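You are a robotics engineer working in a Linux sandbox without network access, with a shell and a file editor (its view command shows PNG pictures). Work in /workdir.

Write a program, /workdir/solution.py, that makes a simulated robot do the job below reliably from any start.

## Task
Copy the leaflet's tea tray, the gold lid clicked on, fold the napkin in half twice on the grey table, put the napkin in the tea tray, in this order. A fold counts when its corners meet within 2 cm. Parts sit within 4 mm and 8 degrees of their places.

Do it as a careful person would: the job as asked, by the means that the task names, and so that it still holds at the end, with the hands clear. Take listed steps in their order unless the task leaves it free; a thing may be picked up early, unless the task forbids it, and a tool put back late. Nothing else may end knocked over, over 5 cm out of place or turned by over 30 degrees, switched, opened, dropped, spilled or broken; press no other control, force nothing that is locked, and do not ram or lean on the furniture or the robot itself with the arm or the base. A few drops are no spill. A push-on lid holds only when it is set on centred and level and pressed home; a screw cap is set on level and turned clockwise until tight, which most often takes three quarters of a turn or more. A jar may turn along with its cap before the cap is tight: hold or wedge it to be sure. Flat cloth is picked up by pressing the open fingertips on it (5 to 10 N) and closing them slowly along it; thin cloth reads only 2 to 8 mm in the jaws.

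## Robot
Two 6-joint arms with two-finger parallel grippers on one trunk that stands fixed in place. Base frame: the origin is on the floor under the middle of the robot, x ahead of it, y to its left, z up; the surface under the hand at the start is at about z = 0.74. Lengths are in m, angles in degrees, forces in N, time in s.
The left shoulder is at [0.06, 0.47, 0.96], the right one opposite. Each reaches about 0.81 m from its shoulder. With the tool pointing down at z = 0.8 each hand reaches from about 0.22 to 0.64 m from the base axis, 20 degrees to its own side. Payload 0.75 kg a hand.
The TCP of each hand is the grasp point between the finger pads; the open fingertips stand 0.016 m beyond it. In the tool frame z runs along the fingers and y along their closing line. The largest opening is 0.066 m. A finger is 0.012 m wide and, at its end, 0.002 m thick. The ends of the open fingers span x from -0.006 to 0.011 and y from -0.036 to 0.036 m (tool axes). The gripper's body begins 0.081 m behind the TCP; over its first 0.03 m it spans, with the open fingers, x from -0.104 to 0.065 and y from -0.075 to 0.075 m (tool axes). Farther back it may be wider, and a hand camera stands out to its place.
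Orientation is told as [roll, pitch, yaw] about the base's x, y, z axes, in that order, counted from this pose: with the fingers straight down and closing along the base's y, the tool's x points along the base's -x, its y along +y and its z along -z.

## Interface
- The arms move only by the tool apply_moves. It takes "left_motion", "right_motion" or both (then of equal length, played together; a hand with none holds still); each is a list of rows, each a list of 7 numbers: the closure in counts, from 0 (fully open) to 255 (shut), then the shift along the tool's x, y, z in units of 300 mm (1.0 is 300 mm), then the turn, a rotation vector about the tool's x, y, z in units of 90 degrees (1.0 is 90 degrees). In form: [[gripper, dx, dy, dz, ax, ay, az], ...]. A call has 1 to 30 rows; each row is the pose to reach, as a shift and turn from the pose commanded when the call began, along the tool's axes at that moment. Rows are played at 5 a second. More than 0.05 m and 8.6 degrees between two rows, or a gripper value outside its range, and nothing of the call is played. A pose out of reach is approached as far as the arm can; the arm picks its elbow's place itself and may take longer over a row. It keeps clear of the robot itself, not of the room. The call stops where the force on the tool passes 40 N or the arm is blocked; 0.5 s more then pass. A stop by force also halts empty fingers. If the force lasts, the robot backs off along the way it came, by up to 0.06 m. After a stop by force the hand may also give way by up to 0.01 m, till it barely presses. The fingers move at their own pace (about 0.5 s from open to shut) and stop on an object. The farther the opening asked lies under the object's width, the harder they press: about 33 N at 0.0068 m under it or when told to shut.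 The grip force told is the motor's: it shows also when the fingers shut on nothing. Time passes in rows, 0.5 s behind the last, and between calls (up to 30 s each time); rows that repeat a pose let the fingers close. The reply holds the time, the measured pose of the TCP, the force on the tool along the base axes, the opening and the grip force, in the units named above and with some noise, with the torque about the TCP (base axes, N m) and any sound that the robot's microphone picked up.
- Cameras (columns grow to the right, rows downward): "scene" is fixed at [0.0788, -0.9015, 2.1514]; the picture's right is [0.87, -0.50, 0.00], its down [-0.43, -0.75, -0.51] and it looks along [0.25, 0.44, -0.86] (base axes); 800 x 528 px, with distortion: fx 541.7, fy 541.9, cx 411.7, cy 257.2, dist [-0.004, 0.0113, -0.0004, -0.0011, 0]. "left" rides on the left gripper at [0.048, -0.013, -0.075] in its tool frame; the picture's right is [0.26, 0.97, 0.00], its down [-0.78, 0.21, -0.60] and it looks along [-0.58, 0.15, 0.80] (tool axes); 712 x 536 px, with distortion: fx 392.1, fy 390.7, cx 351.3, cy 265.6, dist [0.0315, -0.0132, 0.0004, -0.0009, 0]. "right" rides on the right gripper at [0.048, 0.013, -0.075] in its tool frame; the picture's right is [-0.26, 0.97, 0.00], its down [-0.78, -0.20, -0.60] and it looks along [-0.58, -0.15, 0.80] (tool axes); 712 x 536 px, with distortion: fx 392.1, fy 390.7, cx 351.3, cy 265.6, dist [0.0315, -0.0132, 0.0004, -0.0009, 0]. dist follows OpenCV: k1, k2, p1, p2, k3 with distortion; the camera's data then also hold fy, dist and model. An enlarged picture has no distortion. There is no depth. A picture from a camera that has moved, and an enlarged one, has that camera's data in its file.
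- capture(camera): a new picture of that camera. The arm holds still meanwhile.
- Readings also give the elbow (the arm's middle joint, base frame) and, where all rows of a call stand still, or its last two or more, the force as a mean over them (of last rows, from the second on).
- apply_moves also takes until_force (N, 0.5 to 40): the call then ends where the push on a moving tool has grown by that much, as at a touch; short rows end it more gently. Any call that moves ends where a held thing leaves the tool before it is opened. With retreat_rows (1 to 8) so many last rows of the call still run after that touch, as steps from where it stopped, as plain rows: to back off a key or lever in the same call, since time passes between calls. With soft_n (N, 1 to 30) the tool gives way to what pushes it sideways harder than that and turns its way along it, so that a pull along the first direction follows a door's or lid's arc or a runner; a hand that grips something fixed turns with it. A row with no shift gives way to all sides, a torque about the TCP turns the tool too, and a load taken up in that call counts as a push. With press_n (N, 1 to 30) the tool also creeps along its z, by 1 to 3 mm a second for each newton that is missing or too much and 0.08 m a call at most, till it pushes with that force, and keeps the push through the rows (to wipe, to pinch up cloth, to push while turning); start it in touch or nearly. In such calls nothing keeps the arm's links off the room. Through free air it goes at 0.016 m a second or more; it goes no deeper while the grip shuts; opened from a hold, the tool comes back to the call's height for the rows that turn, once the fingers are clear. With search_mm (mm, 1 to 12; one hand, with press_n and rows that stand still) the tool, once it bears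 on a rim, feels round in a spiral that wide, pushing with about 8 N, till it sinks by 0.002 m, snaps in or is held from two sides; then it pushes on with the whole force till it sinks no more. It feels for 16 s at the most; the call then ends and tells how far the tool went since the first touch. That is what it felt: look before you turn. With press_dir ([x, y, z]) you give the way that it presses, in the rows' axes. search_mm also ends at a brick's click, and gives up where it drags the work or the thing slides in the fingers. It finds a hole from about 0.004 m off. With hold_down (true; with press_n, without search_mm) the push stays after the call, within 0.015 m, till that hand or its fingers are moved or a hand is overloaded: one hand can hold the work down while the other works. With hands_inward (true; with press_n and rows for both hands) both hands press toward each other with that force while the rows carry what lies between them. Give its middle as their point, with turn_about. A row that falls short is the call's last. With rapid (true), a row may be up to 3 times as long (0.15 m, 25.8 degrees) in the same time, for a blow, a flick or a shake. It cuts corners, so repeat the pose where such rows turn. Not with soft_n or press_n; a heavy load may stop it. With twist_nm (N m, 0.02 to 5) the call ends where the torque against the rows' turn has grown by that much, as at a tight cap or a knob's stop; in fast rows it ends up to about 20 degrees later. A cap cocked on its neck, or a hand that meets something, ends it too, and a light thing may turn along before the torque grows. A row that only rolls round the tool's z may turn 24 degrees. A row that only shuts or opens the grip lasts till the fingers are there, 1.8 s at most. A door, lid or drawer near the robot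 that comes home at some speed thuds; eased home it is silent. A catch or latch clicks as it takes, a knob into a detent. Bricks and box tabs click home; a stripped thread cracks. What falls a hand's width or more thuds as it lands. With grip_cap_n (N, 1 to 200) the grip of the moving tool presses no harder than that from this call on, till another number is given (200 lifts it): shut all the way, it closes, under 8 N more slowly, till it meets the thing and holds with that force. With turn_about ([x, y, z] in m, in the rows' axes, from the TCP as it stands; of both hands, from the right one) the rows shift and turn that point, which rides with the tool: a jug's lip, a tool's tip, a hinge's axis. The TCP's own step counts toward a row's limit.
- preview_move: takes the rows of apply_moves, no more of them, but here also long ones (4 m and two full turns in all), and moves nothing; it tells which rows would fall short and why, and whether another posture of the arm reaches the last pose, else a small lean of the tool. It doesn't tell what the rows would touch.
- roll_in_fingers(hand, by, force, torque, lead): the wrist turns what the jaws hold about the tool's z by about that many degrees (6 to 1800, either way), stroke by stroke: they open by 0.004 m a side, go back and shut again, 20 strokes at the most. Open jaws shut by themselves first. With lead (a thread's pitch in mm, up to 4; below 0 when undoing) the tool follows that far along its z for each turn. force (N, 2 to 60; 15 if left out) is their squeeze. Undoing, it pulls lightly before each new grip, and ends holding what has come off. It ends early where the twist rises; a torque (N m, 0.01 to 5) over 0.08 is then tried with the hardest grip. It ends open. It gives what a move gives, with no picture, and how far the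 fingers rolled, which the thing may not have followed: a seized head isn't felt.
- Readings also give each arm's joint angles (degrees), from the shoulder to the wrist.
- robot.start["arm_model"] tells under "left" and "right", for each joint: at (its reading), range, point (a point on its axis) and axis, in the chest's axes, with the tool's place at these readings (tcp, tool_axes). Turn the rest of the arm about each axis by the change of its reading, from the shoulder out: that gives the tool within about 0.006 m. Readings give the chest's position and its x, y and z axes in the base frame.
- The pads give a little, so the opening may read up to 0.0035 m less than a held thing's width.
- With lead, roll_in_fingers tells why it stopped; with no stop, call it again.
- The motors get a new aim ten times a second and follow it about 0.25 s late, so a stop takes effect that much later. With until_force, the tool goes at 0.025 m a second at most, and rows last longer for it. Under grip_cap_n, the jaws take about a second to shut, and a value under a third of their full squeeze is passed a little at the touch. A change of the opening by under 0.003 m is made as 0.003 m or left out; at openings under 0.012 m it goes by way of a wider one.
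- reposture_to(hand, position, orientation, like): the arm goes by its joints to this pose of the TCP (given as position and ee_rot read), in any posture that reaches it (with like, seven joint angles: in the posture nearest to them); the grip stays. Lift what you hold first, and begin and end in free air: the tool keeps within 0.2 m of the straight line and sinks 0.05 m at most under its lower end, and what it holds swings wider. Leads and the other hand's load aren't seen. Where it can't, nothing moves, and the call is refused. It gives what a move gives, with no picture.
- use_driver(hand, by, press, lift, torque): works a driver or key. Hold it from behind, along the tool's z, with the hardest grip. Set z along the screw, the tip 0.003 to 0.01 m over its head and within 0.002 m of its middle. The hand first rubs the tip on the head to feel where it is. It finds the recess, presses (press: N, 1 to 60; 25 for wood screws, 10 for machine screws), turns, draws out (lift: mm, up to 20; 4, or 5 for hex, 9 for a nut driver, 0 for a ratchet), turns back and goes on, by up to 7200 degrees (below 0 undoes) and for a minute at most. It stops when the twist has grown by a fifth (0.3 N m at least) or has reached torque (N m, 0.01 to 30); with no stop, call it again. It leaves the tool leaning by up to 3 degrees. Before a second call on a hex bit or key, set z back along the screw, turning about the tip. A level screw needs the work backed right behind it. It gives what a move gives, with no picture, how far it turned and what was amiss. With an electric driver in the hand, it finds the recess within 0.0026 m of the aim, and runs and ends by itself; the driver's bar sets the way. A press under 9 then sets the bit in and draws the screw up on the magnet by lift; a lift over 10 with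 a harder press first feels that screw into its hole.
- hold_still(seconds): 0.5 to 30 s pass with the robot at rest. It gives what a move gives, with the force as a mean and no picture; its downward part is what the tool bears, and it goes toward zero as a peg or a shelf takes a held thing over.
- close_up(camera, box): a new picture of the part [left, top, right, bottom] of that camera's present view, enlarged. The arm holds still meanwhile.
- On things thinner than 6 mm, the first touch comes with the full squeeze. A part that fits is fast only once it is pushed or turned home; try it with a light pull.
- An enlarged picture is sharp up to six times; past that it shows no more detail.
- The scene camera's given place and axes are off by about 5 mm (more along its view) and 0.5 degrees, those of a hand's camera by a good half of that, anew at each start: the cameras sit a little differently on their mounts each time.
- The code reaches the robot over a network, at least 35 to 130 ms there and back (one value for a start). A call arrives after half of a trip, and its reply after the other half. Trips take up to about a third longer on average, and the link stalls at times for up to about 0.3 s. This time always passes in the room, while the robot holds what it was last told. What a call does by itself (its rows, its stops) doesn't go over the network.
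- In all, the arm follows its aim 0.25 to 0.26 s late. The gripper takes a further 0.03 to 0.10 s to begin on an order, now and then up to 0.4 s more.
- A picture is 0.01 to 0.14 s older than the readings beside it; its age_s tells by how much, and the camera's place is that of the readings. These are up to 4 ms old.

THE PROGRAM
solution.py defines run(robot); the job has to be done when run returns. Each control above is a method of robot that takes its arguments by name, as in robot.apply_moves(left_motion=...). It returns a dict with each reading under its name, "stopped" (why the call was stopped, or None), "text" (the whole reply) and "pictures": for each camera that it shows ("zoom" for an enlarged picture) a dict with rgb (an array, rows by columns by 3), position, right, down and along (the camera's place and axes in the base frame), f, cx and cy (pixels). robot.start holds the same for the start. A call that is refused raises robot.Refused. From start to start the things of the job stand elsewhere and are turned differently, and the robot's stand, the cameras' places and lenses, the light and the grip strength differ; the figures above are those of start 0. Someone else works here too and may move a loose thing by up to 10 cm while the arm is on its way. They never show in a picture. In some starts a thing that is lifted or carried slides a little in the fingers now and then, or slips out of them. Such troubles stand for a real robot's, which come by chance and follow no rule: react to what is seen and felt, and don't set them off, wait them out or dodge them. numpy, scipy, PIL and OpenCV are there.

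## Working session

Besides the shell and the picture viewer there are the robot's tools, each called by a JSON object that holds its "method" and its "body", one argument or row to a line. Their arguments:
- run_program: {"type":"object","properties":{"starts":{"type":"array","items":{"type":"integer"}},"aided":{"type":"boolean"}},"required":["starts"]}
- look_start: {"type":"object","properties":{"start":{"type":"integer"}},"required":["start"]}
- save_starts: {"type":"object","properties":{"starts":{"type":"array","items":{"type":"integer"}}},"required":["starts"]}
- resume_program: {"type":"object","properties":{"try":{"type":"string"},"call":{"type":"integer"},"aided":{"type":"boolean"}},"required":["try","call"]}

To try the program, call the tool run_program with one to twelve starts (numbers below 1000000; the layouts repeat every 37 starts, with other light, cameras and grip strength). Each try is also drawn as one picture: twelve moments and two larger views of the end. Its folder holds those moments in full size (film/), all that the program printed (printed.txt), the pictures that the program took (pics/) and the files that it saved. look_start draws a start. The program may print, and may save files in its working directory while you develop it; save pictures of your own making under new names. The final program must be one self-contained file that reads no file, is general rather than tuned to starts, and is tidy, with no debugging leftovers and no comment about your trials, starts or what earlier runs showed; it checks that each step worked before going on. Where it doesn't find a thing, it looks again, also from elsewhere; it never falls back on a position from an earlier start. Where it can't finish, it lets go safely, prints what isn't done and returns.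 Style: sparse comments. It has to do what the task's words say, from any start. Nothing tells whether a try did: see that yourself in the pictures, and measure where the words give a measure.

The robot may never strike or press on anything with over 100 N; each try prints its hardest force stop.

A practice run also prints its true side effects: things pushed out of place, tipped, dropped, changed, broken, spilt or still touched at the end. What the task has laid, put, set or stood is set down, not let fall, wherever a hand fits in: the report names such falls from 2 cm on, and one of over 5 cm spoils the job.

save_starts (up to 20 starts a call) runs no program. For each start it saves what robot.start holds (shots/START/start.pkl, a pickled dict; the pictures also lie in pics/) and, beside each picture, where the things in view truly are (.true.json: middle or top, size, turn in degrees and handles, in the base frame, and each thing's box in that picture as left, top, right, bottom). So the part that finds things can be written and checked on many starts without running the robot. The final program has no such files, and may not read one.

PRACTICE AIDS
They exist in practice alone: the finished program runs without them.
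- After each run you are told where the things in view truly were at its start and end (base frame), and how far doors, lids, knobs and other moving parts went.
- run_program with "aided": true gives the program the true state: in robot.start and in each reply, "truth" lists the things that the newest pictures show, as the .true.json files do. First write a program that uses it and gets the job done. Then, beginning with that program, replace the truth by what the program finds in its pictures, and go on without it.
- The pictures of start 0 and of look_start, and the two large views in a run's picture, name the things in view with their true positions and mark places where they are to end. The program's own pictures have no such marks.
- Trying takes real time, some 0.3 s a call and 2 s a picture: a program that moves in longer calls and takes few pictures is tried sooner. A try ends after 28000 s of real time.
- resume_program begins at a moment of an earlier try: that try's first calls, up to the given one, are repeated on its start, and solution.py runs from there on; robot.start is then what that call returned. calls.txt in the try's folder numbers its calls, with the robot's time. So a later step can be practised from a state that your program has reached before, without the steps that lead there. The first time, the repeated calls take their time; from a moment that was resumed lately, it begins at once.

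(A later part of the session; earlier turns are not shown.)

View /workdir/dev/n116.jpg

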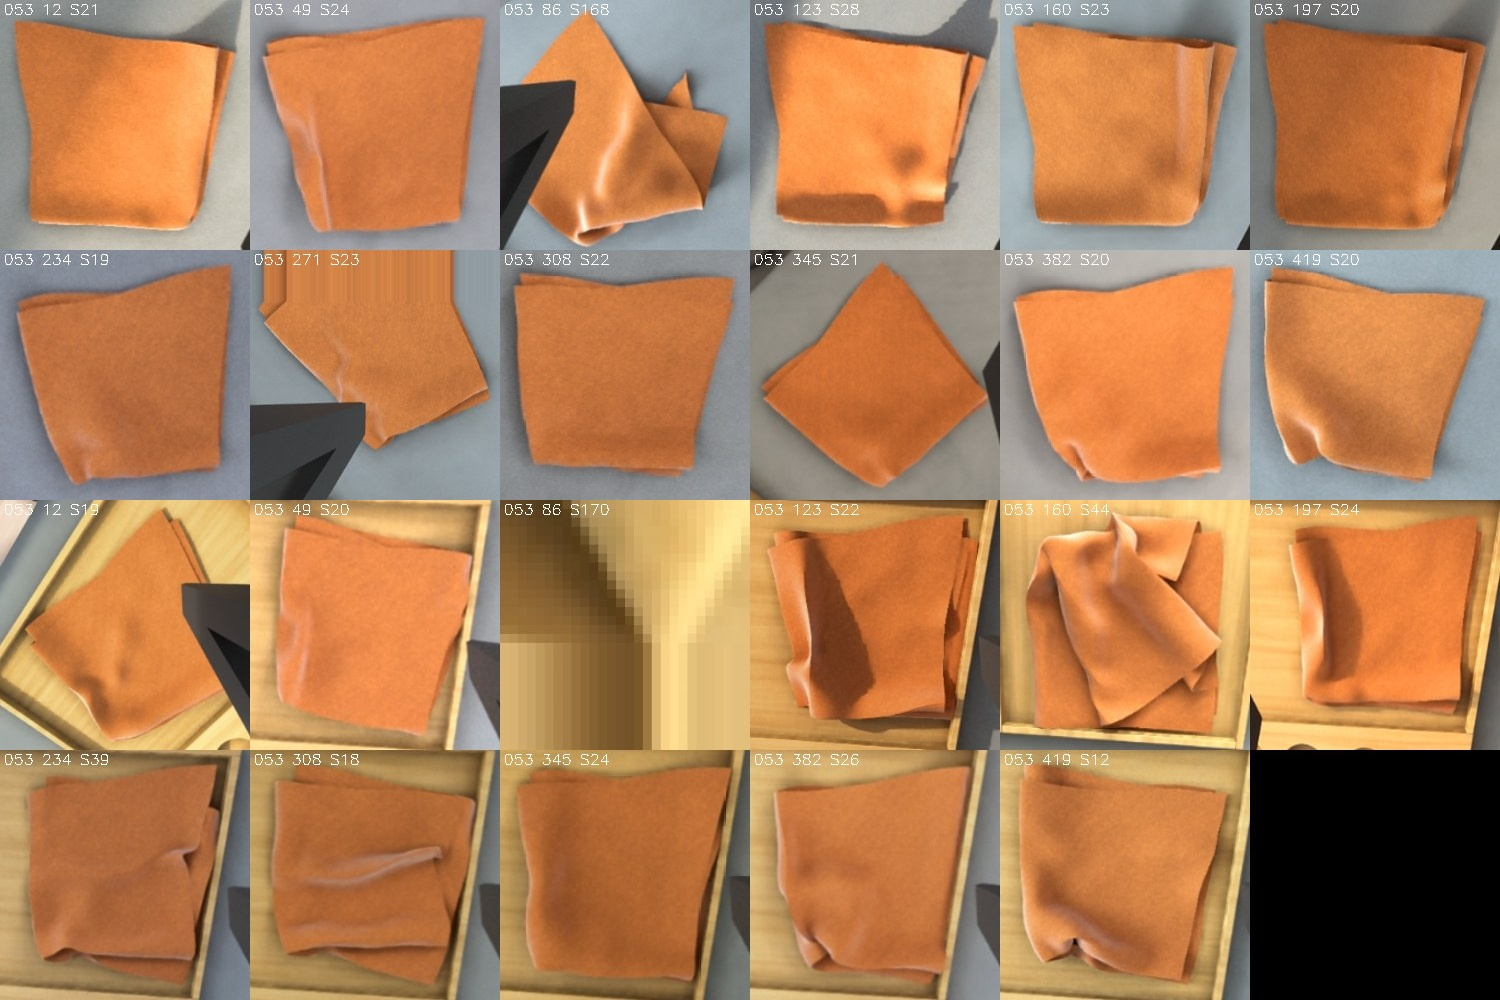

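```bash
cd /workdir; wc -l src/*.py; cat dev/mk.sh; cat src/e_cloth.py
```

```text
  119 src/a_kin.py
  383 src/b_see.py
  249 src/c_arm.py
  536 src/d_job.py
  480 src/e_cloth.py
   29 src/f_run.py
 1796 total
#!/bin/bash
cd /workdir; (cat src/[a-e]_*.py; sed 's/^def run(robot)/def whole(robot)/' src/f_run.py; cat dev/rec.py dev/util2.py dev/$1.py) > solution.py; python -c "import ast;ast.parse(open('solution.py').read())"


CLOTH_Z, CELL, SIDE = TABLE_Z + 0.002, 0.002, 0.343
CLOTH_AREA = (0.12, -0.72), (0.82, 0.42)
RIDGE_OPENING = 0.053
X, Y = np.eye(2)


def turned(vector, degrees):
    return about_z(np.radians(degrees))[:2, :2] @ vector


def heading_of(vector):
    return np.degrees(np.arctan2(vector[1], vector[0]))


def rolled(axes, degrees):
    return turn(np.radians([degrees, 0, 0])) @ axes


def orange(view, colours, redder=0.1):
    tones = np.log((colours + 5) / (view.arm.grey + 5))
    return (tones[..., 0] - tones[..., 2] > 0.5) & (tones[..., 0] - tones[..., 1] > redder) & (colours[..., 0] > 30)


def edge_beyond(view, point, out, z, span=0.008):
    """How far beyond the point the cloth ends, or None if that does not show."""
    steps = np.arange(-0.02, 0.02, 0.0004)
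    points = point + np.linspace(-span, span, 9)[:, None, None] * turned(out, 90) + steps[:, None] * out
    pixels = view.project(np.dstack([points, np.full(points.shape[:2], z)]))
    cloth, shown = orange(view, view.sample(pixels)), view.shows(pixels)
    ends = cloth[:, :-1] & ~cloth[:, 1:] & shown[:, :-1] & shown[:, 1:]
    found = [steps[np.flatnonzero(line)[-1]] + 0.0002 for line in ends if line.any()]
    return np.median(found) if len(found) > 2 else None


def cloth_before_fingers(view, offsets):
    """How far the cloth reaches out from the fingertips toward the camera, at offsets along their closing line."""
    place, axes = view.tool
    steps, tip = np.arange(-0.006, 0.025, 0.0004), place + axes @ [0.0086, 0, 0.015]
    points = tip + np.multiply.outer(offsets, at(unit(axes[:2, 1]), 0))[:, None] + steps[:, None] * at(unit(axes[:2, 0]), 0)
    colours = view.sample(view.project(points))
    return np.where(orange(view, colours) & (colours[..., 0] > 45), steps, steps[0]).max(1)


def attempt(step, tries=4):
    for _ in range(tries - 1):
        try:
            return step()
        except Trouble as trouble:
            print(trouble)
    return step()


class Outline:
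    """The napkin's outline on the table or in the tray, gathered from pictures."""

    def __init__(self, bench, in_tray=False):
        self.bench, self.in_tray, self.votes = bench, in_tray, 0
        self.rim, self.unseen = np.zeros((0, 2)), np.zeros((0, 2))

    def add(self, view):
        z = CLOTH_Z + 0.008 * self.in_tray
        points, colours, shown = view.from_above(z, *CLOTH_AREA, CELL)
        rays = unit(view.eye - points)
        slopes = rays / rays[..., 2:]
        if self.in_tray:
            cloth = orange(view, colours, 0.33) & self.bench.over_tray(points, 0.04)
        else:
            cloth = orange(view, colours) & ~self.bench.over_tray(points, 0.004) & ~self.bench.over_tray(points + TRAY_HEIGHT * slopes, 0.004)
        for thing in self.bench.obstacles():
            offsets, flat = (thing.place - points)[..., :2], slopes[..., :2]
            heights = np.clip((offsets * flat).sum(2) / (norm(flat) ** 2 + 1e-9), 0, thing.place[2] + thing.kind.height - z)
            shown &= norm(offsets - flat * heights[..., None]) > thing.kind.radius + 0.004
        shown &= rays[..., 2] > 0.5
        self.votes = self.votes + np.where(cloth, 1, -1) * shown * (rays[..., 2] / norm(view.eye - points)) ** 3
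        blobs = cv2.morphologyEx((self.votes > 0).astype(np.uint8), cv2.MORPH_OPEN, np.ones((3, 3)))
        contours = cv2.findContours(blobs, cv2.RETR_EXTERNAL, cv2.CHAIN_APPROX_NONE)[0]
        contours = [c for c in contours if points[c[:, 0, 1], c[:, 0, 0], 0].min() < 0.62 and len(c) > 30]
        if contours:
            columns, rows = max(contours, key=cv2.contourArea)[:, 0].T
            self.rim = points[rows, columns, :2]
            self.unseen = self.rim[cv2.dilate((self.votes == 0).astype(np.uint8), np.ones((5, 5)))[rows, columns] > 0]

    def box(self):
        """The axes of the smallest rectangle around it, the first one roughly ahead, and its size along them."""
        axes = about_z(np.radians((cv2.minAreaRect(self.rim.astype(np.float32))[2] + 45) % 90 - 45))[:2, :2]
        return axes, np.ptp(self.rim @ axes, axis=0)

    def corners(self):
        """Near right, far right, far left and near left."""
        return self.rim[np.argmax(self.rim @ self.box()[0] @ box_corners((-1, -1), (1, 1)).T, 0)]

    def corner_near(self, corner, middle):
        near = self.rim[norm(self.rim - corner) < 0.04]
        found = near[np.argmax(near @ (corner - middle))] if len(near) else None
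        return None if found is None or np.any(norm(self.unseen - found) < 0.008) else found


class Napkin:
    """Folds the napkin and lays it in the tray. Each fold is made by lifting the cloth at its midline till both halves
    hang, and laying them down together."""

    def __init__(self, bench):
        self.bench, self.arms, self.left, self.right = bench, bench.arms, bench.left, bench.right
        self.floor = {arm: CLOTH_Z for arm in self.arms}
        self.middle = self.crease = self.outline = None

    def look_at(self, arm, points, heading, outline):
        """Adds a picture that shows the points, from as near and as steep as can be."""
        points, best = np.c_[points, [CLOTH_Z] * len(points)], None
        middle = points.mean(0)
        for distance in (0.16, 0.2, 0.25, 0.3, 0.36, 0.42):
            for swivel in range(-120, 121, 15):
                pose = self.bench.view_pose(arm, middle, distance, swivel)
                if pose and self.bench.free(pose):
                    rays = compose(pose, arm.camera)[0] - points
                    cost = 200 * max(0.025 - arm.margins(pose, points).min(), 0) + 5 * (norm(rays) ** 2 / rays[:, 2]).max()
                    cost += abs(arm.bearing(middle) + swivel - heading) / 150
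                    if best is None or cost < best[0]:
                        best = cost, pose
        if best:
            arm.open_to(FULL_OPENING)
            self.bench.travel(arm, best[1])
            arm.resync()
            outline.add(arm.look())
        return outline

    def complete(self, outline, looks=8):
        """Looks wherever the outline is still unseen."""
        guesses = [(0.4, 0.1), (0.4, -0.1), (0.55, 0.0), (0.3, 0.0), (0.45, 0.25), (0.5, -0.2), (0.3, 0.2), (0.6, 0.15)]
        for swivel, guess in zip([0, 0, 30, -30, 50, -50, 15, -15][:looks], guesses):
            if len(outline.rim) and len(outline.unseen) < 6:
                break
            near = (norm(outline.unseen[:, None] - outline.unseen) < 0.08).sum(1)
            point = at(outline.unseen[np.argmax(near)] if len(near) else guess, CLOTH_Z)
            arm = self.left if point[1] > 0.03 else self.right
            self.bench.park(self.bench.other(arm))
            arm.open_to(FULL_OPENING)
            poses = (self.bench.view_pose(arm, point, distance, angle) for distance in (0.36, 0.25) for angle in (swivel, 0))
            self.bench.travel(arm, next((pose for pose in poses if pose and self.bench.free(pose)), self.bench.rest_pose(arm)))
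            outline.add(arm.look())
        if not len(outline.rim):
            raise GiveUp("the napkin was not found")
        return outline

    def find(self):
        self.bench.napkin = self.complete(Outline(self.bench), 5).corners()
        self.middle = self.bench.napkin.mean(0)
        LOG('napkin', (self.bench.napkin * 1000).round().tolist())

    def above(self, poses, height):
        return {arm: (at(point, self.floor[arm] + height), axes) for arm, (point, axes) in poses.items()}

    def approach(self, poses, opening, height):
        for arm, (tips, axes) in self.above(poses, height).items():
            arm.open_to(opening)
            self.bench.travel(arm, (tips - axes @ PINCH, axes))
            arm.resync()

    def edge_shift(self, arm, point, out, within):
        """How far outward of the expected point the hovering hand sees the cloth's edge."""
        shift = edge_beyond(arm.look(), point, out, self.floor[arm], 0.016)
        LOG('  edge', arm.side, shift and round(shift * 1000, 1))
        if shift is None or abs(shift) > within:
            raise Trouble("the napkin is not where it was")
        return shift

    def touch_down(self, poses, forces):
        glide([self.above(poses, 0.009)], 0.01)
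        for arm, (tips, axes) in self.above(poses, 0.006).items():
            arm.settle(tips - axes @ PINCH, axes, 0.001, 2)
        glide([self.above(poses, 0.001)], 0.003)
        press({arm: forces[arm] for arm in poses})

    def lift(self, arms, height, shift=(0, 0)):
        glide([self.above({arm: (arm.tips()[:2] + shift, arm.pose()[1]) for arm in arms}, height)], 0.007)
        for arm in arms:
            arm.resync()

    def withdraw(self):
        for arm in self.arms:
            arm.open_to(FULL_OPENING)
            arm.resync()
        glide([{arm: (arm.tips() + [0.02, 0.05 * arm.outward, 0.05], arm.pose()[1]) for arm in self.arms}], 0.025)

    @staticmethod
    def work_jaws(forces, opening, still=(0, 0)):
        """Slowly moves the pressed fingertips to an opening. The finger that lies toward `still` stays where it is."""
        for _ in range(5):
            start, end = max(arm.read("opening") for arm in forces), max(opening, 0.014)
            widths = np.r_[np.linspace(start, end, 2 + int(abs(start - end) / 0.0052)) if abs(start - end) > 0.004 else [], opening]
            shifts = (start - np.r_[widths[1:], opening]) / 2 + 0.003 * np.sign(start - opening)
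            poses = {arm: forward(arm.side, arm.aim) for arm in forces}
            plans = {arm: [inverse(arm.side, place + shift * at(still, 0), axes) for shift in shifts] for arm, (place, axes) in poses.items()}
            stopped = send(plans, widths)["stopped"]
            if not stopped or "reach" in stopped:
                break
            for arm in forces:
                arm.open_to(min(other.read("opening") for other in forces))
            press(forces)
        for arm in forces:
            arm.open_to(opening)

    @staticmethod
    def slide(shifts, force):
        """Presses the fingertips on the cloth and slides them along the table."""
        goals = {arm: arm.tips()[:2] + shift for arm, shift in shifts.items()}
        press(dict.fromkeys(goals, force))
        for _ in range(3):
            shifts = {arm: at(goal - arm.tips()[:2], 0) for arm, goal in goals.items()}
            LOG('  slide', [(shift[:2] * 1000).round(1).tolist() for shift in shifts.values()])
            longest, poses = max(map(norm, shifts.values())), {arm: forward(arm.side, arm.aim) for arm in goals}
            if longest < 0.0015:
                break
            shares = np.linspace(0, 1, 3 + int(longest / 0.008))[1:]
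            play({arm: [inverse(arm.side, place + share * shifts[arm], axes) for share in shares] for arm, (place, axes) in poses.items()})

    def undo_pinch(self, forces, why, opening=RIDGE_OPENING, still=(0, 0)):
        press(forces)
        self.work_jaws(forces, opening, still)
        self.lift(list(forces), 0.05)
        raise Trouble(why)

    def lay(self, pose, way, pace):
        """Runs the hands briskly along a way of (ahead, height), so that the hanging cloth trails out flat behind them."""
        for arm in self.arms:
            arm.resync()
        run = np.r_[0, np.cumsum(norm(np.diff(way, axis=0)))]
        marks = np.r_[np.linspace(0, run[-1] - 0.012, 1 + int(np.ceil((run[-1] - 0.012) / pace)))[1:], run[-1] - 0.003, run[-1]]
        stops = [pose(np.interp(mark, run, way[:, 0]), np.interp(mark, run, way[:, 1]), mark / run[-1]) for mark in marks]
        plans = {arm: arm.aims_for([arm.drawn_in(tips - axes @ PINCH, axes) for tips, axes in (stop[arm] for stop in stops)]) for arm in self.arms}
        if send(plans, rapid=True)["stopped"]:
            glide(stops[-1:], 0.02)

    def side_axes(self, arm, point, heading, lean):
        """Axes leaning toward a heading, by as much more as the reach needs."""
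        for more in range(0, 26, 2):
            axes = hand_axes(heading, lean + more)
            if arm.reaches(at(point, CLOTH_Z) - axes @ PINCH, axes, 0.007):
                break
        return axes

    def side_middle(self, arm, corners, heading):
        """The middle of the edge on the hand's side, as that hand sees it from close by."""
        expected = corners[2:] if arm is self.left else corners[:2]
        outline, found = self.look_at(arm, expected, heading, Outline(self.bench)), []
        for corner in expected:
            seen = outline.corner_near(corner, corners.mean(0))
            if seen is None:
                seen = self.look_at(arm, [corner], heading, Outline(self.bench)).corner_near(corner, corners.mean(0))
            if seen is None or norm(seen - corner) > 0.025:
                raise Trouble("the napkin is not where it was")
            found.append(seen)
        LOG('  corners', arm.side, ((found - expected) * 1000).round().tolist(), round(norm(found[0] - found[1]) * 1000))
        return np.mean(found, 0)

    def pinch_flat(self):
        """Pinches up the flat napkin's midline at its left and right edges."""
        corners = self.complete(Outline(self.bench)).corners()
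        along, poses = unit(corners[1] + corners[2] - corners[0] - corners[3]), {}
        outs = {arm: arm.outward * turned(along, 90) for arm in self.arms}
        for arm, out in outs.items():
            self.bench.park(self.bench.other(arm))
            point = self.side_middle(arm, corners, heading_of(-out)) - 0.015 * out
            poses[arm] = point, self.side_axes(arm, point, heading_of(-out), 14)
        self.approach(poses, RIDGE_OPENING, 0.03)
        for arm, out in outs.items():
            self.edge_shift(arm, poses[arm][0] + 0.015 * out, out, 0.009)
        forces = dict.fromkeys(self.arms, 7)
        self.touch_down(poses, forces)
        self.work_jaws(forces, 0)
        LOG('PINCH 1', [arm.read('opening') for arm in self.arms], [np.round(arm.tips() * 1000).tolist() for arm in self.arms])
        if min(arm.read("opening") for arm in self.arms) < 0.0006:
            self.undo_pinch(forces, "the napkin's midline was not caught")
        for arm, (_, axes) in poses.items():
            self.floor[arm] = arm.tips()[2] - 0.001 - 0.005 * abs(axes[2, 0])
        return min(corners[:, 0].min(), self.bench.tray.place[0] - TRAY_HALF[0])

    def fold_once(self):
        near = max(0.275, attempt(self.pinch_flat) - 0.008)
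        half = norm(self.left.tips() - self.right.tips()) / 2 + 0.0015
        self.middle = np.array([near + SIDE / 4, 0.05])

        def pose(ahead, height, share=0.0):
            tilt = about_y(np.radians(8 * max(2 * share - 1, 0)))
            return {arm: arm.tilted(at(self.middle + [ahead - 0.131, arm.outward * half], self.floor[arm] + height),
                                    tilt @ hand_axes(-90 * arm.outward, 14), -X) for arm in self.arms}

        self.lift(self.arms, 0.02)
        glide([{arm: arm.tilted(at(arm.tips(), TABLE_Z + 0.187), arm.pose()[1], X) for arm in self.arms}], 0.012)
        glide([pose(0, 0.185), pose(0, 0.165)], 0.012)
        self.lay(pose, np.array([(0, 0.165), (0.085, 0.151), (0.125, 0.122), (0.17, 0.072), (0.215, 0.014)]), 0.04)
        stop = 0.215 + V['drag1']
        if V['drag1']:
            glide([pose(stop, V['h1'])], 0.005)
        send({arm: [arm.aim] for arm in self.arms}, [0.018])
        self.left.look(); GAPS('1 open'); LOG('  z', [round((a.tips()[2] - self.floor[a]) * 1000, 1) for a in self.arms])  #D
        for more in (0.008, 0.016, 0.024, 0.032, 0.042):
            glide([pose(stop + more, V['wipe'], 1)], 0.005)
            self.left.look(); GAPS(f'1 wipe {more}')  #D
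            if M() < V['m']: break  #D
        LOG('  z', [round((a.tips()[2] - self.floor[a]) * 1000, 1) for a in self.arms])
        glide([pose(stop + more, 0.04)], 0.008)
        V['in'] += max(0, -M() / 1000)  #D
        self.withdraw()
        self.bench.park(self.left)

    def see_strip(self):
        """The middles of the once folded napkin's open edge and crease, and the direction of its length."""
        outline = Outline(self.bench)
        self.bench.park(self.left)
        self.look_at(self.right, self.middle + box_corners((-0.086, -0.172), (0.086, -0.02)), 30, outline)
        self.bench.park(self.right)
        self.look_at(self.left, self.middle + box_corners((-0.086, -0.02), (0.086, 0.172)), 0, outline)
        corners = self.complete(outline).corners()
        self.middle, along = corners.mean(0), unit(corners[2] + corners[3] - corners[0] - corners[1])
        depths, lengths = (outline.rim - self.middle) @ turned(along, -90), (outline.rim - self.middle) @ along
        size = outline.box()[1]
        LOG('  strip', (size * 1000).round(), round(heading_of(along)), (self.middle * 1000).round()); GAPS('FOLD 1')
        if size[0] > SIDE / 2 + 0.06 or abs(size[1] - SIDE) > 0.06:
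            raise GiveUp("the first fold went wrong")
        middles = []
        for side in (-1, 1):
            edge = np.median(depths[(abs(lengths) < 0.03) & (depths * side > 0)])
            ends = lengths[abs(depths - edge + side * 0.028) < 0.008]
            middles.append(self.middle + edge * turned(along, -90) + (ends.max() + ends.min()) / 2 * along)
        LOG('  skew', round((middles[1] - middles[0]) @ along * 1000, 1))
        return *middles, along

    def pinch_strip(self):
        """Pinches up the strip's midline at the crease, and so near the open edge that the fingers drag both layers."""
        left, right = self.arms
        near, far, along = self.see_strip()
        across, forces = turned(along, -90), {left: 9, right: 7}
        poses = {left: (far - V['li'] * across + V['dl'] * along, hand_axes(heading_of(across), 6)),
                 right: (near + (V['in'] + 0.0022) * across + V['dr'] * along, hand_axes(heading_of(across) + 2, 40))}
        self.approach(poses, RIDGE_OPENING, 0.025)
        shift, touching = self.edge_shift(right, near, -across, 0.012), self.arms
        for again in (True, True, False):
            poses[right] = poses[right][0] - shift * across, poses[right][1]
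            self.touch_down({arm: poses[arm] for arm in touching}, forces)
            insets = cloth_before_fingers(right.look(), np.array([-1, 1]) * (right.read("opening") / 2 - 0.003))
            LOG('  inset', (insets * 1000).round(1))
            shift, touching = np.clip(insets.mean() - V['in'] - 0.0005, -0.004, 0.004), [right]
            if not again or abs(shift) < 0.0016:
                break
            self.lift(touching, 0.012)
        LOG('  pressed', [((a.tips()[:2] - poses[a][0]) * 1000).round(1).tolist() for a in self.arms])
        self.work_jaws(forces, 0)
        reaches = cloth_before_fingers(right.look(), np.array([-12, 12, -3, -1.5, 0, 1.5, 3]) / 1000)
        GAPS('2 pinched'); LOG('  notch', (reaches * 1000).round(), [arm.read('opening') for arm in self.arms], [((a.tips()[:2] - poses[a][0]) * 1000).round(1).tolist() for a in self.arms])
        if V.pop('force_undo', 0): self.undo_pinch(forces, "forced")  #D
        if V.get('no_undo'): return  #D
        if reaches[:2].min() - reaches[2:].min() < 0.004 or min(arm.read("opening") for arm in self.arms) < 0.0006:
            self.undo_pinch(forces, "the fingers did not catch both layers")

    def fold_again(self):
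        attempt(self.pinch_strip, 5)
        left, right = self.arms
        half = norm(left.tips() - right.tips()) / 2 - 0.001
        x, start, end = right.tips()[0] + half, (left.tips() + right.tips())[1] / 2, 0.02

        def pose(ahead, height, share=0.0):
            y = end + 0.215 - ahead
            axes = {left: rolled(hand_axes(0, np.interp(y, (0.02, 0.12), (16, 6))), V['lt'] * share), right: rolled(hand_axes(0, 40), V['rt'] * share)}
            return {arm: arm.tilted(np.array([x + arm.outward * half, y, self.floor[arm] + height]), axes[arm], Y) for arm in self.arms}

        self.lift(self.arms, 0.02)
        ahead = end + 0.215 - start
        glide([pose(ahead, 0.05), pose(ahead - 0.01, 0.12), pose(ahead - 0.02, 0.19)], 0.012)
        right.look(); GAPS('2 hang0')  #D
        glide([pose(0, 0.186), pose(0, 0.168)], 0.012)
        self.lay(pose, np.array([(0, 0.168), (0.095, 0.144), (0.132, 0.119), (0.17, 0.072), (0.215, 0.016 + 0.3 * V['drag'])]), 0.045)
        right.look(); GAPS('2 laid')  #D
        stop = 0.211 + V['drag']
        glide([pose(stop - 0.015, V['h2'] + 0.002, 1), pose(stop, V['h2'], 1)], 0.008)
        right.look(); GAPS('2 down')  #D
        self.crease, self.middle = (left.tips() + right.tips())[1] / 2, np.array([x, end - V['drag'] + 0.07])
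        send({arm: [arm.aim] for arm in self.arms}, [0.024])
        glide([pose(stop, 0.05, V['keep'])], 0.008)
        self.withdraw()
        self.see_square()

    def see_square(self):
        self.bench.park(self.right)
        self.outline = self.complete(self.look_at(self.left, self.middle + box_corners((-0.1, -0.1), (0.1, 0.1)), -50, Outline(self.bench)))
        self.middle = self.outline.corners().mean(0)
        self.bench.park(self.left)
        LOG('  square', (self.outline.box()[1] * 1000).round(), ((self.outline.corners() - [0, self.crease]) * 1000).round().tolist()); GAPS('FOLD 2')

    def pinch_square(self):
        """Pinches the last crease: the inner finger holds all layers down while the outer one sweeps the crease up to it."""
        arm, rim = self.right, self.outline.rim
        x = self.outline.corners()[:2, 0].mean()
        edge = np.array([x, rim[abs(rim[:, 0] - x) < 0.02, 1].min()])
        if V['mode'] == 'X':
            opening, point, still = V['gap'], edge + V['stand'] * Y, (0, 0)
            axes = self.side_axes(arm, point, 90, 12)
        else:
            opening, still = V['stand'] + V['gap'], Y
            point = edge + (V['stand'] - opening / 2) * Y
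            axes = rolled(self.side_axes(arm, point, 0, 20), 2)
        forces = {arm: V['F']}
        self.approach({arm: (point - 0.012 * Y * (V['mode'] == 'X'), axes)}, opening, 0.05)
        LOG('  crease edge', round((self.crease - edge[1]) * 1000))
        try:
            point = point - self.edge_shift(arm, edge, -Y, 0.018) * Y
            poses = {arm: (point, axes)}
            if V['back']:
                glide([self.above({arm: (point - V['back'] * Y, axes)}, height) for height in (0.04, 0.016)] + [self.above(poses, 0.009)], 0.006)
            else:
                glide([self.above(poses, 0.04)], 0.01)
            self.touch_down(poses, forces)
            arm.look(); GAPS('3 pressed')  #D
            self.work_jaws(forces, 0, still)
            LOG('PINCH 3', arm.read('opening')); arm.look(); GAPS('3 pinched')
            if arm.read("opening") < 0.0006:
                self.undo_pinch(forces, "the folded napkin was not caught", opening, still)
        except Trouble:
            self.see_square()
            raise

    def put_in_tray(self):
        """Draws the folded napkin by its last crease over the rim into the basin."""
        attempt(self.pinch_square)
        arm, tray, xs = self.right, self.bench.tray, self.outline.rim[:, 0]
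        x = BASIN[:, 0].mean() + 0.004 + np.clip(arm.tips()[0] - (xs.min() + xs.max()) / 2, -0.005, 0.015)

        def pose(y, height, roll):
            axes = hand_axes(90, 8) if V['mode'] == 'X' else rolled(hand_axes(0, 8), roll)
            return {arm: arm.tilted(self.bench.on_tray([x, y, height]), tray.axes @ axes, Y)}

        self.lift([arm], 0.02)
        self.lift([arm], V['H'] - 0.002, -0.01 * Y)
        arm.look(); GAPS('3 lifted')  #D
        before = min(TRAY_HALF[1] + 0.03, arm.tips()[1] - tray.place[1] - 0.05)
        glide([pose(before, V['H'], 5)], 0.01)
        arm.look(); GAPS('3 before')  #D
        glide([pose(0.09, V['H'] + 0.003, 5), pose(-0.03, V['H'] - 0.002, 5), pose(-0.07, 0.02, 15)], 0.01)
        arm.look(); GAPS('3 laid')  #D
        if V['mode'] == 'X':
            glide([pose(-0.075, 0.009, 0)], 0.004)
            press({arm: 5})
            self.work_jaws({arm: 5}, min(V['gap'] + 0.01, 0.064))
            self.floor[arm] = TABLE_Z + 0.008
            self.lift([arm], 0.06)
        else:
            arm.set_opening(0.018)
            glide([pose(-0.075, 0.05, 15), pose(-0.085, 0.08, 15)], 0.008)
        self.square_up()

    def see_in_tray(self):
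        """The napkin's outline in the tray's frame."""
        tray, outline = self.bench.tray, Outline(self.bench, True)
        points = tray.place[:2] + box_corners(BASIN[0] + [0, 0.07], BASIN[1]) @ tray.axes[:2, :2].T
        for heading in (20, 70, -30):
            self.look_at(self.right, points, heading, outline)
            if len(outline.rim) and len(outline.unseen) < 6:
                break
            points = outline.unseen[::5] if len(outline.unseen) else points
        if not len(outline.rim):
            raise GiveUp("the napkin is not in the tray")
        rim = (outline.rim - tray.place[:2]) @ tray.axes[:2, :2]
        LOG('  in tray', ((rim.min(0) - BASIN[0]) * 1000).round(), ((rim.max(0) - BASIN[1]) * 1000).round(), (outline.box()[1] * 1000).round(), len(outline.unseen)); GAPS('IN TRAY')
        return rim

    def square_up(self):
        """Slides the napkin's loose edges against the basin's wall, which evens out the layers."""
        arm, rim = self.right, self.see_in_tray()
        low, high = rim.min(0), rim.max(0)
        start = np.array([low[0] + V['wx'], high[1] - 0.055])
        goal = start + [BASIN[:, 0].mean() - (low[0] + high[0]) / 2, BASIN[1, 1] - high[1] + V['push']]
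        self.floor[arm] = TABLE_Z + 0.008
        poses = {arm: (self.bench.on_tray(at(start, 0))[:2], hand_axes(20, 6))}
        self.approach(poses, 0.012, 0.04)
        glide([self.above(poses, 0.012), self.above(poses, 0.003)], 0.008)
        self.slide({arm: (self.bench.on_tray(at(goal, 0)) - arm.tips())[:2]}, 4)
        self.lift([arm], 0.06)
        self.see_in_tray()
```

```bash
cd /workdir; cat dev/util2.py dev/t_c.py dev/t_all.py src/f_run.py
```

```text
def truth(robot,name): return [t for t in robot.truth if t['name']==name]
def zoom_at(robot,P,half):
    p=robot.start['pictures']['scene']; q=np.array([p['right'],p['down'],p['along']])@(np.array(P)-p['position'])
    c=q[:2]/q[2]*p['f']+[p['cx'],p['cy']]; h=max(half/q[2]*p['f'],44)
    c=np.clip(c,[1.5*h,h],[800-1.5*h,528-h])
    return robot.close_up(camera='scene',box=[int(c[0]-1.5*h),int(c[1]-h),int(c[0]+1.5*h),int(c[1]+h)])
LAYOUTS={0: [0.337, 0.706, 0.357, -0.218], 1: [0.383, 0.282, 0.285, -0.044], 2: [0.38, 0.452, 0.287, -0.018], 3: [0.279, 0.757, 0.284, -0.046], 4: [0.343, 0.239, 0.342, -0.083], 5: [0.309, 0.173, 0.34, -0.089], 6: [0.373, 0.188, 0.339, -0.097], 7: [0.354, 0.223, 0.284, -0.049], 8: [0.399, 0.237, 0.283, -0.051], 9: [0.244, 0.777, 0.283, -0.054], 10: [0.37, 0.194, 0.347, -0.059], 11: [0.317, 0.157, 0.268, -0.109], 12: [0.338, 0.34, 0.348, -0.044], 13: [0.395, 0.221, 0.348, -0.051], 14: [0.339, 0.701, 0.418, -0.235], 15: [0.345, 0.694, 0.267, -0.111], 16: [0.341, 0.7, 0.318, -0.153], 17: [0.318, 0.726, 0.333, -0.118], 18: [0.359, 0.214, 0.285, -0.041], 19: [0.46, 0.352, 0.339, -0.098], 20: [0.416, 0.328, 0.287, -0.024], 21: [0.352, 0.274, 0.346, -0.061], 22: [0.334, 0.252, 0.337, -0.104], 23: [0.359, 0.213, 0.344, -0.078], 24: [0.406, 0.316, 0.349, -0.041], 25: [0.398, 0.306, 0.35, -0.033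], 26: [0.377, 0.179, 0.333, -0.116], 27: [0.365, 0.204, 0.33, -0.127], 28: [0.372, 0.191, 0.267, -0.111], 29: [0.357, 0.217, 0.344, -0.072], 30: [0.334, 0.253, 0.339, -0.095], 31: [0.381, 0.17, 0.324, -0.141], 32: [0.392, 0.359, 0.347, -0.054], 33: [0.343, 0.694, 0.392, -0.244], 34: [0.359, 0.288, 0.287, -0.028], 35: [0.286, 0.752, 0.279, -0.074], 36: [0.364, 0.205, 0.274, -0.091]}
def which(robot): return min(LAYOUTS,key=lambda i:norm(np.array(robot.start['left_position'][:2]+robot.start['right_position'][:2])-LAYOUTS[i]))
SC12={12: (-0.3769, 1.0848), 49: (0.3934, -0.9767), 86: (-0.6427, 0.8131), 123: (0.0127, -1.225), 160: (-0.4568, 0.7088), 197: (0.0865, -1.0333), 234: (0.0844, -0.0973), 271: (0.0328, 0.0136), 308: (0.1175, -0.895), 345: (0.2874, -0.9891), 382: (0.1424, -0.6385), 419: (-0.1519, -0.9445)}
def variant(robot):
    if 'KK' in globals(): return KK
    p=robot.start['pictures'].get('scene',{'position':[0,0]})['position'][:2]; v=list(SC12.values())
    return min(range(len(v)),key=lambda i:norm(np.subtract(p,v[i])))
def spread(robot):
    k=own(robot); return None if k is None else int(1000*norm(k[:,None]-k).max())

def own(robot):
    t=truth(robot,'napkin'); return np.array(t[0]['own_corners']) if t and 'own_corners' in t[0] else None
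ROBOT=[None]
def GAPS(tag):
    robot=ROBOT[0]; t=truth(robot,'napkin') if robot.truth else None
    if t and 'own_corners' in t[0]:
        k=np.array(t[0]['own_corners'])*1000; LOG(tag,'GAPS',str([(k[j]-k[i]).round().astype(int).tolist() for i,j in((0,3),(1,2),(0,1),(3,2))]).replace(', ',','),'S',int(norm(k[:,None]-k).max()),'top',t[0].get('top_z'))
    else: LOG(tag)
def prepare(robot):
    b=Bench(robot); robot.bench=b; ROBOT[0]=robot; b.survey()
    b.park(b.right)
    b.travel(b.left,b.view_pose(b.left,at((.38,-.12),.74),.33,-10)); v=b.left.look(); f=v.fit_tray(b.tray.place,b.tray.axes,[.012,.012,.006,.02,.02,.03])
    if f.share>.48 and f.count>80: b.tray.seen(v,f); b.calibrate()
    LOG('left sees tray',round(f.share,2),f.count)
    return b
def M():
    k=own(ROBOT[0]) if ROBOT[0].truth else None
    return 4 if k is None else 500*(k[3,0]-k[0,0]+k[2,0]-k[1,0])
V=dict(li=.016,dl=.006,dr=.001,F=9,H=.033,lt=10,rt=10,stand=.038,gap=.02,wx=.086,push=.014,drag=.04,keep=0,drag1=0,h1=.005,wipe=.018,m=-1,mode='P',back=0,h2=.009); V['in']=.008
def main(robot):
    k=variant(robot)
    f1=[(0,14,3,0),(0,14,5,-3),(0,14,7,0),(0,14,9,-3),(0,14,12,0),(0,14,5,0),(12,5,3,0),(12,5,5,-3),(12,5,7,0),(12,5,10,0),(12,2,3,-3),(12,2,6,0)][k]
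    f2=[(40,9),(40,4),(55,6)][k%3]
    f3=[('X',12,30,0),('P',22,20,22),('X',20,30,0),('P',50,14,0),('X',12,50,0),('P',30,22,30),('X',20,50,0),('P',15,20,25),('X',28,40,0),('P',50,14,0),('X',16,40,0),('P',35,20,22)][k]
    V.update(drag1=f1[0]/1000,h1=f1[1]/1000,wipe=f1[2]/1000,m=f1[3]+1,drag=f2[0]/1000,h2=f2[1]/1000,mode=f3[0],stand=f3[1]/1000,gap=f3[2]/1000,back=f3[3]/1000,no_undo=1); LOG('VARIANT',(f1,f2,f3)); LOG('DL',V['dl']*1000)
    b=prepare(robot); N=Napkin(b)
    N.fold_once(); N.fold_again(); N.put_in_tray()
def main(robot):
    ROBOT[0]=robot; whole(robot)


def clear_hands(bench):
    for arm in bench.arms:
        try:
            if arm.held:
                bench.put_aside(arm)
            arm.set_opening(FULL_OPENING)
            if arm.pose()[0][2] < 0.86:
                bench.back_off(arm, 0.06)
            bench.travel(arm, bench.rest_pose(arm))
        except (Trouble, arm.robot.Refused) as trouble:
            print(f"The {arm.side} hand could not be parked: {trouble}")


def run(robot):
    bench = Bench(robot)
    robot.bench = bench  #D
    napkin = Napkin(bench)
    steps = [("laying the tea tray", (bench.survey, napkin.find, bench.lay_tray)), ("the first fold", (napkin.fold_once,)),
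             ("the second fold", (napkin.fold_again,)), ("putting the napkin in the tray", (napkin.put_in_tray,))]
    try:
        while steps:
            for action in steps[0][1]:
                action()
            steps.pop(0)
    except (Trouble, GiveUp, robot.Refused) as trouble:
        print(f"Not done: {', '.join(name for name, _ in steps)}, because {trouble}.")
    clear_hands(bench)
```

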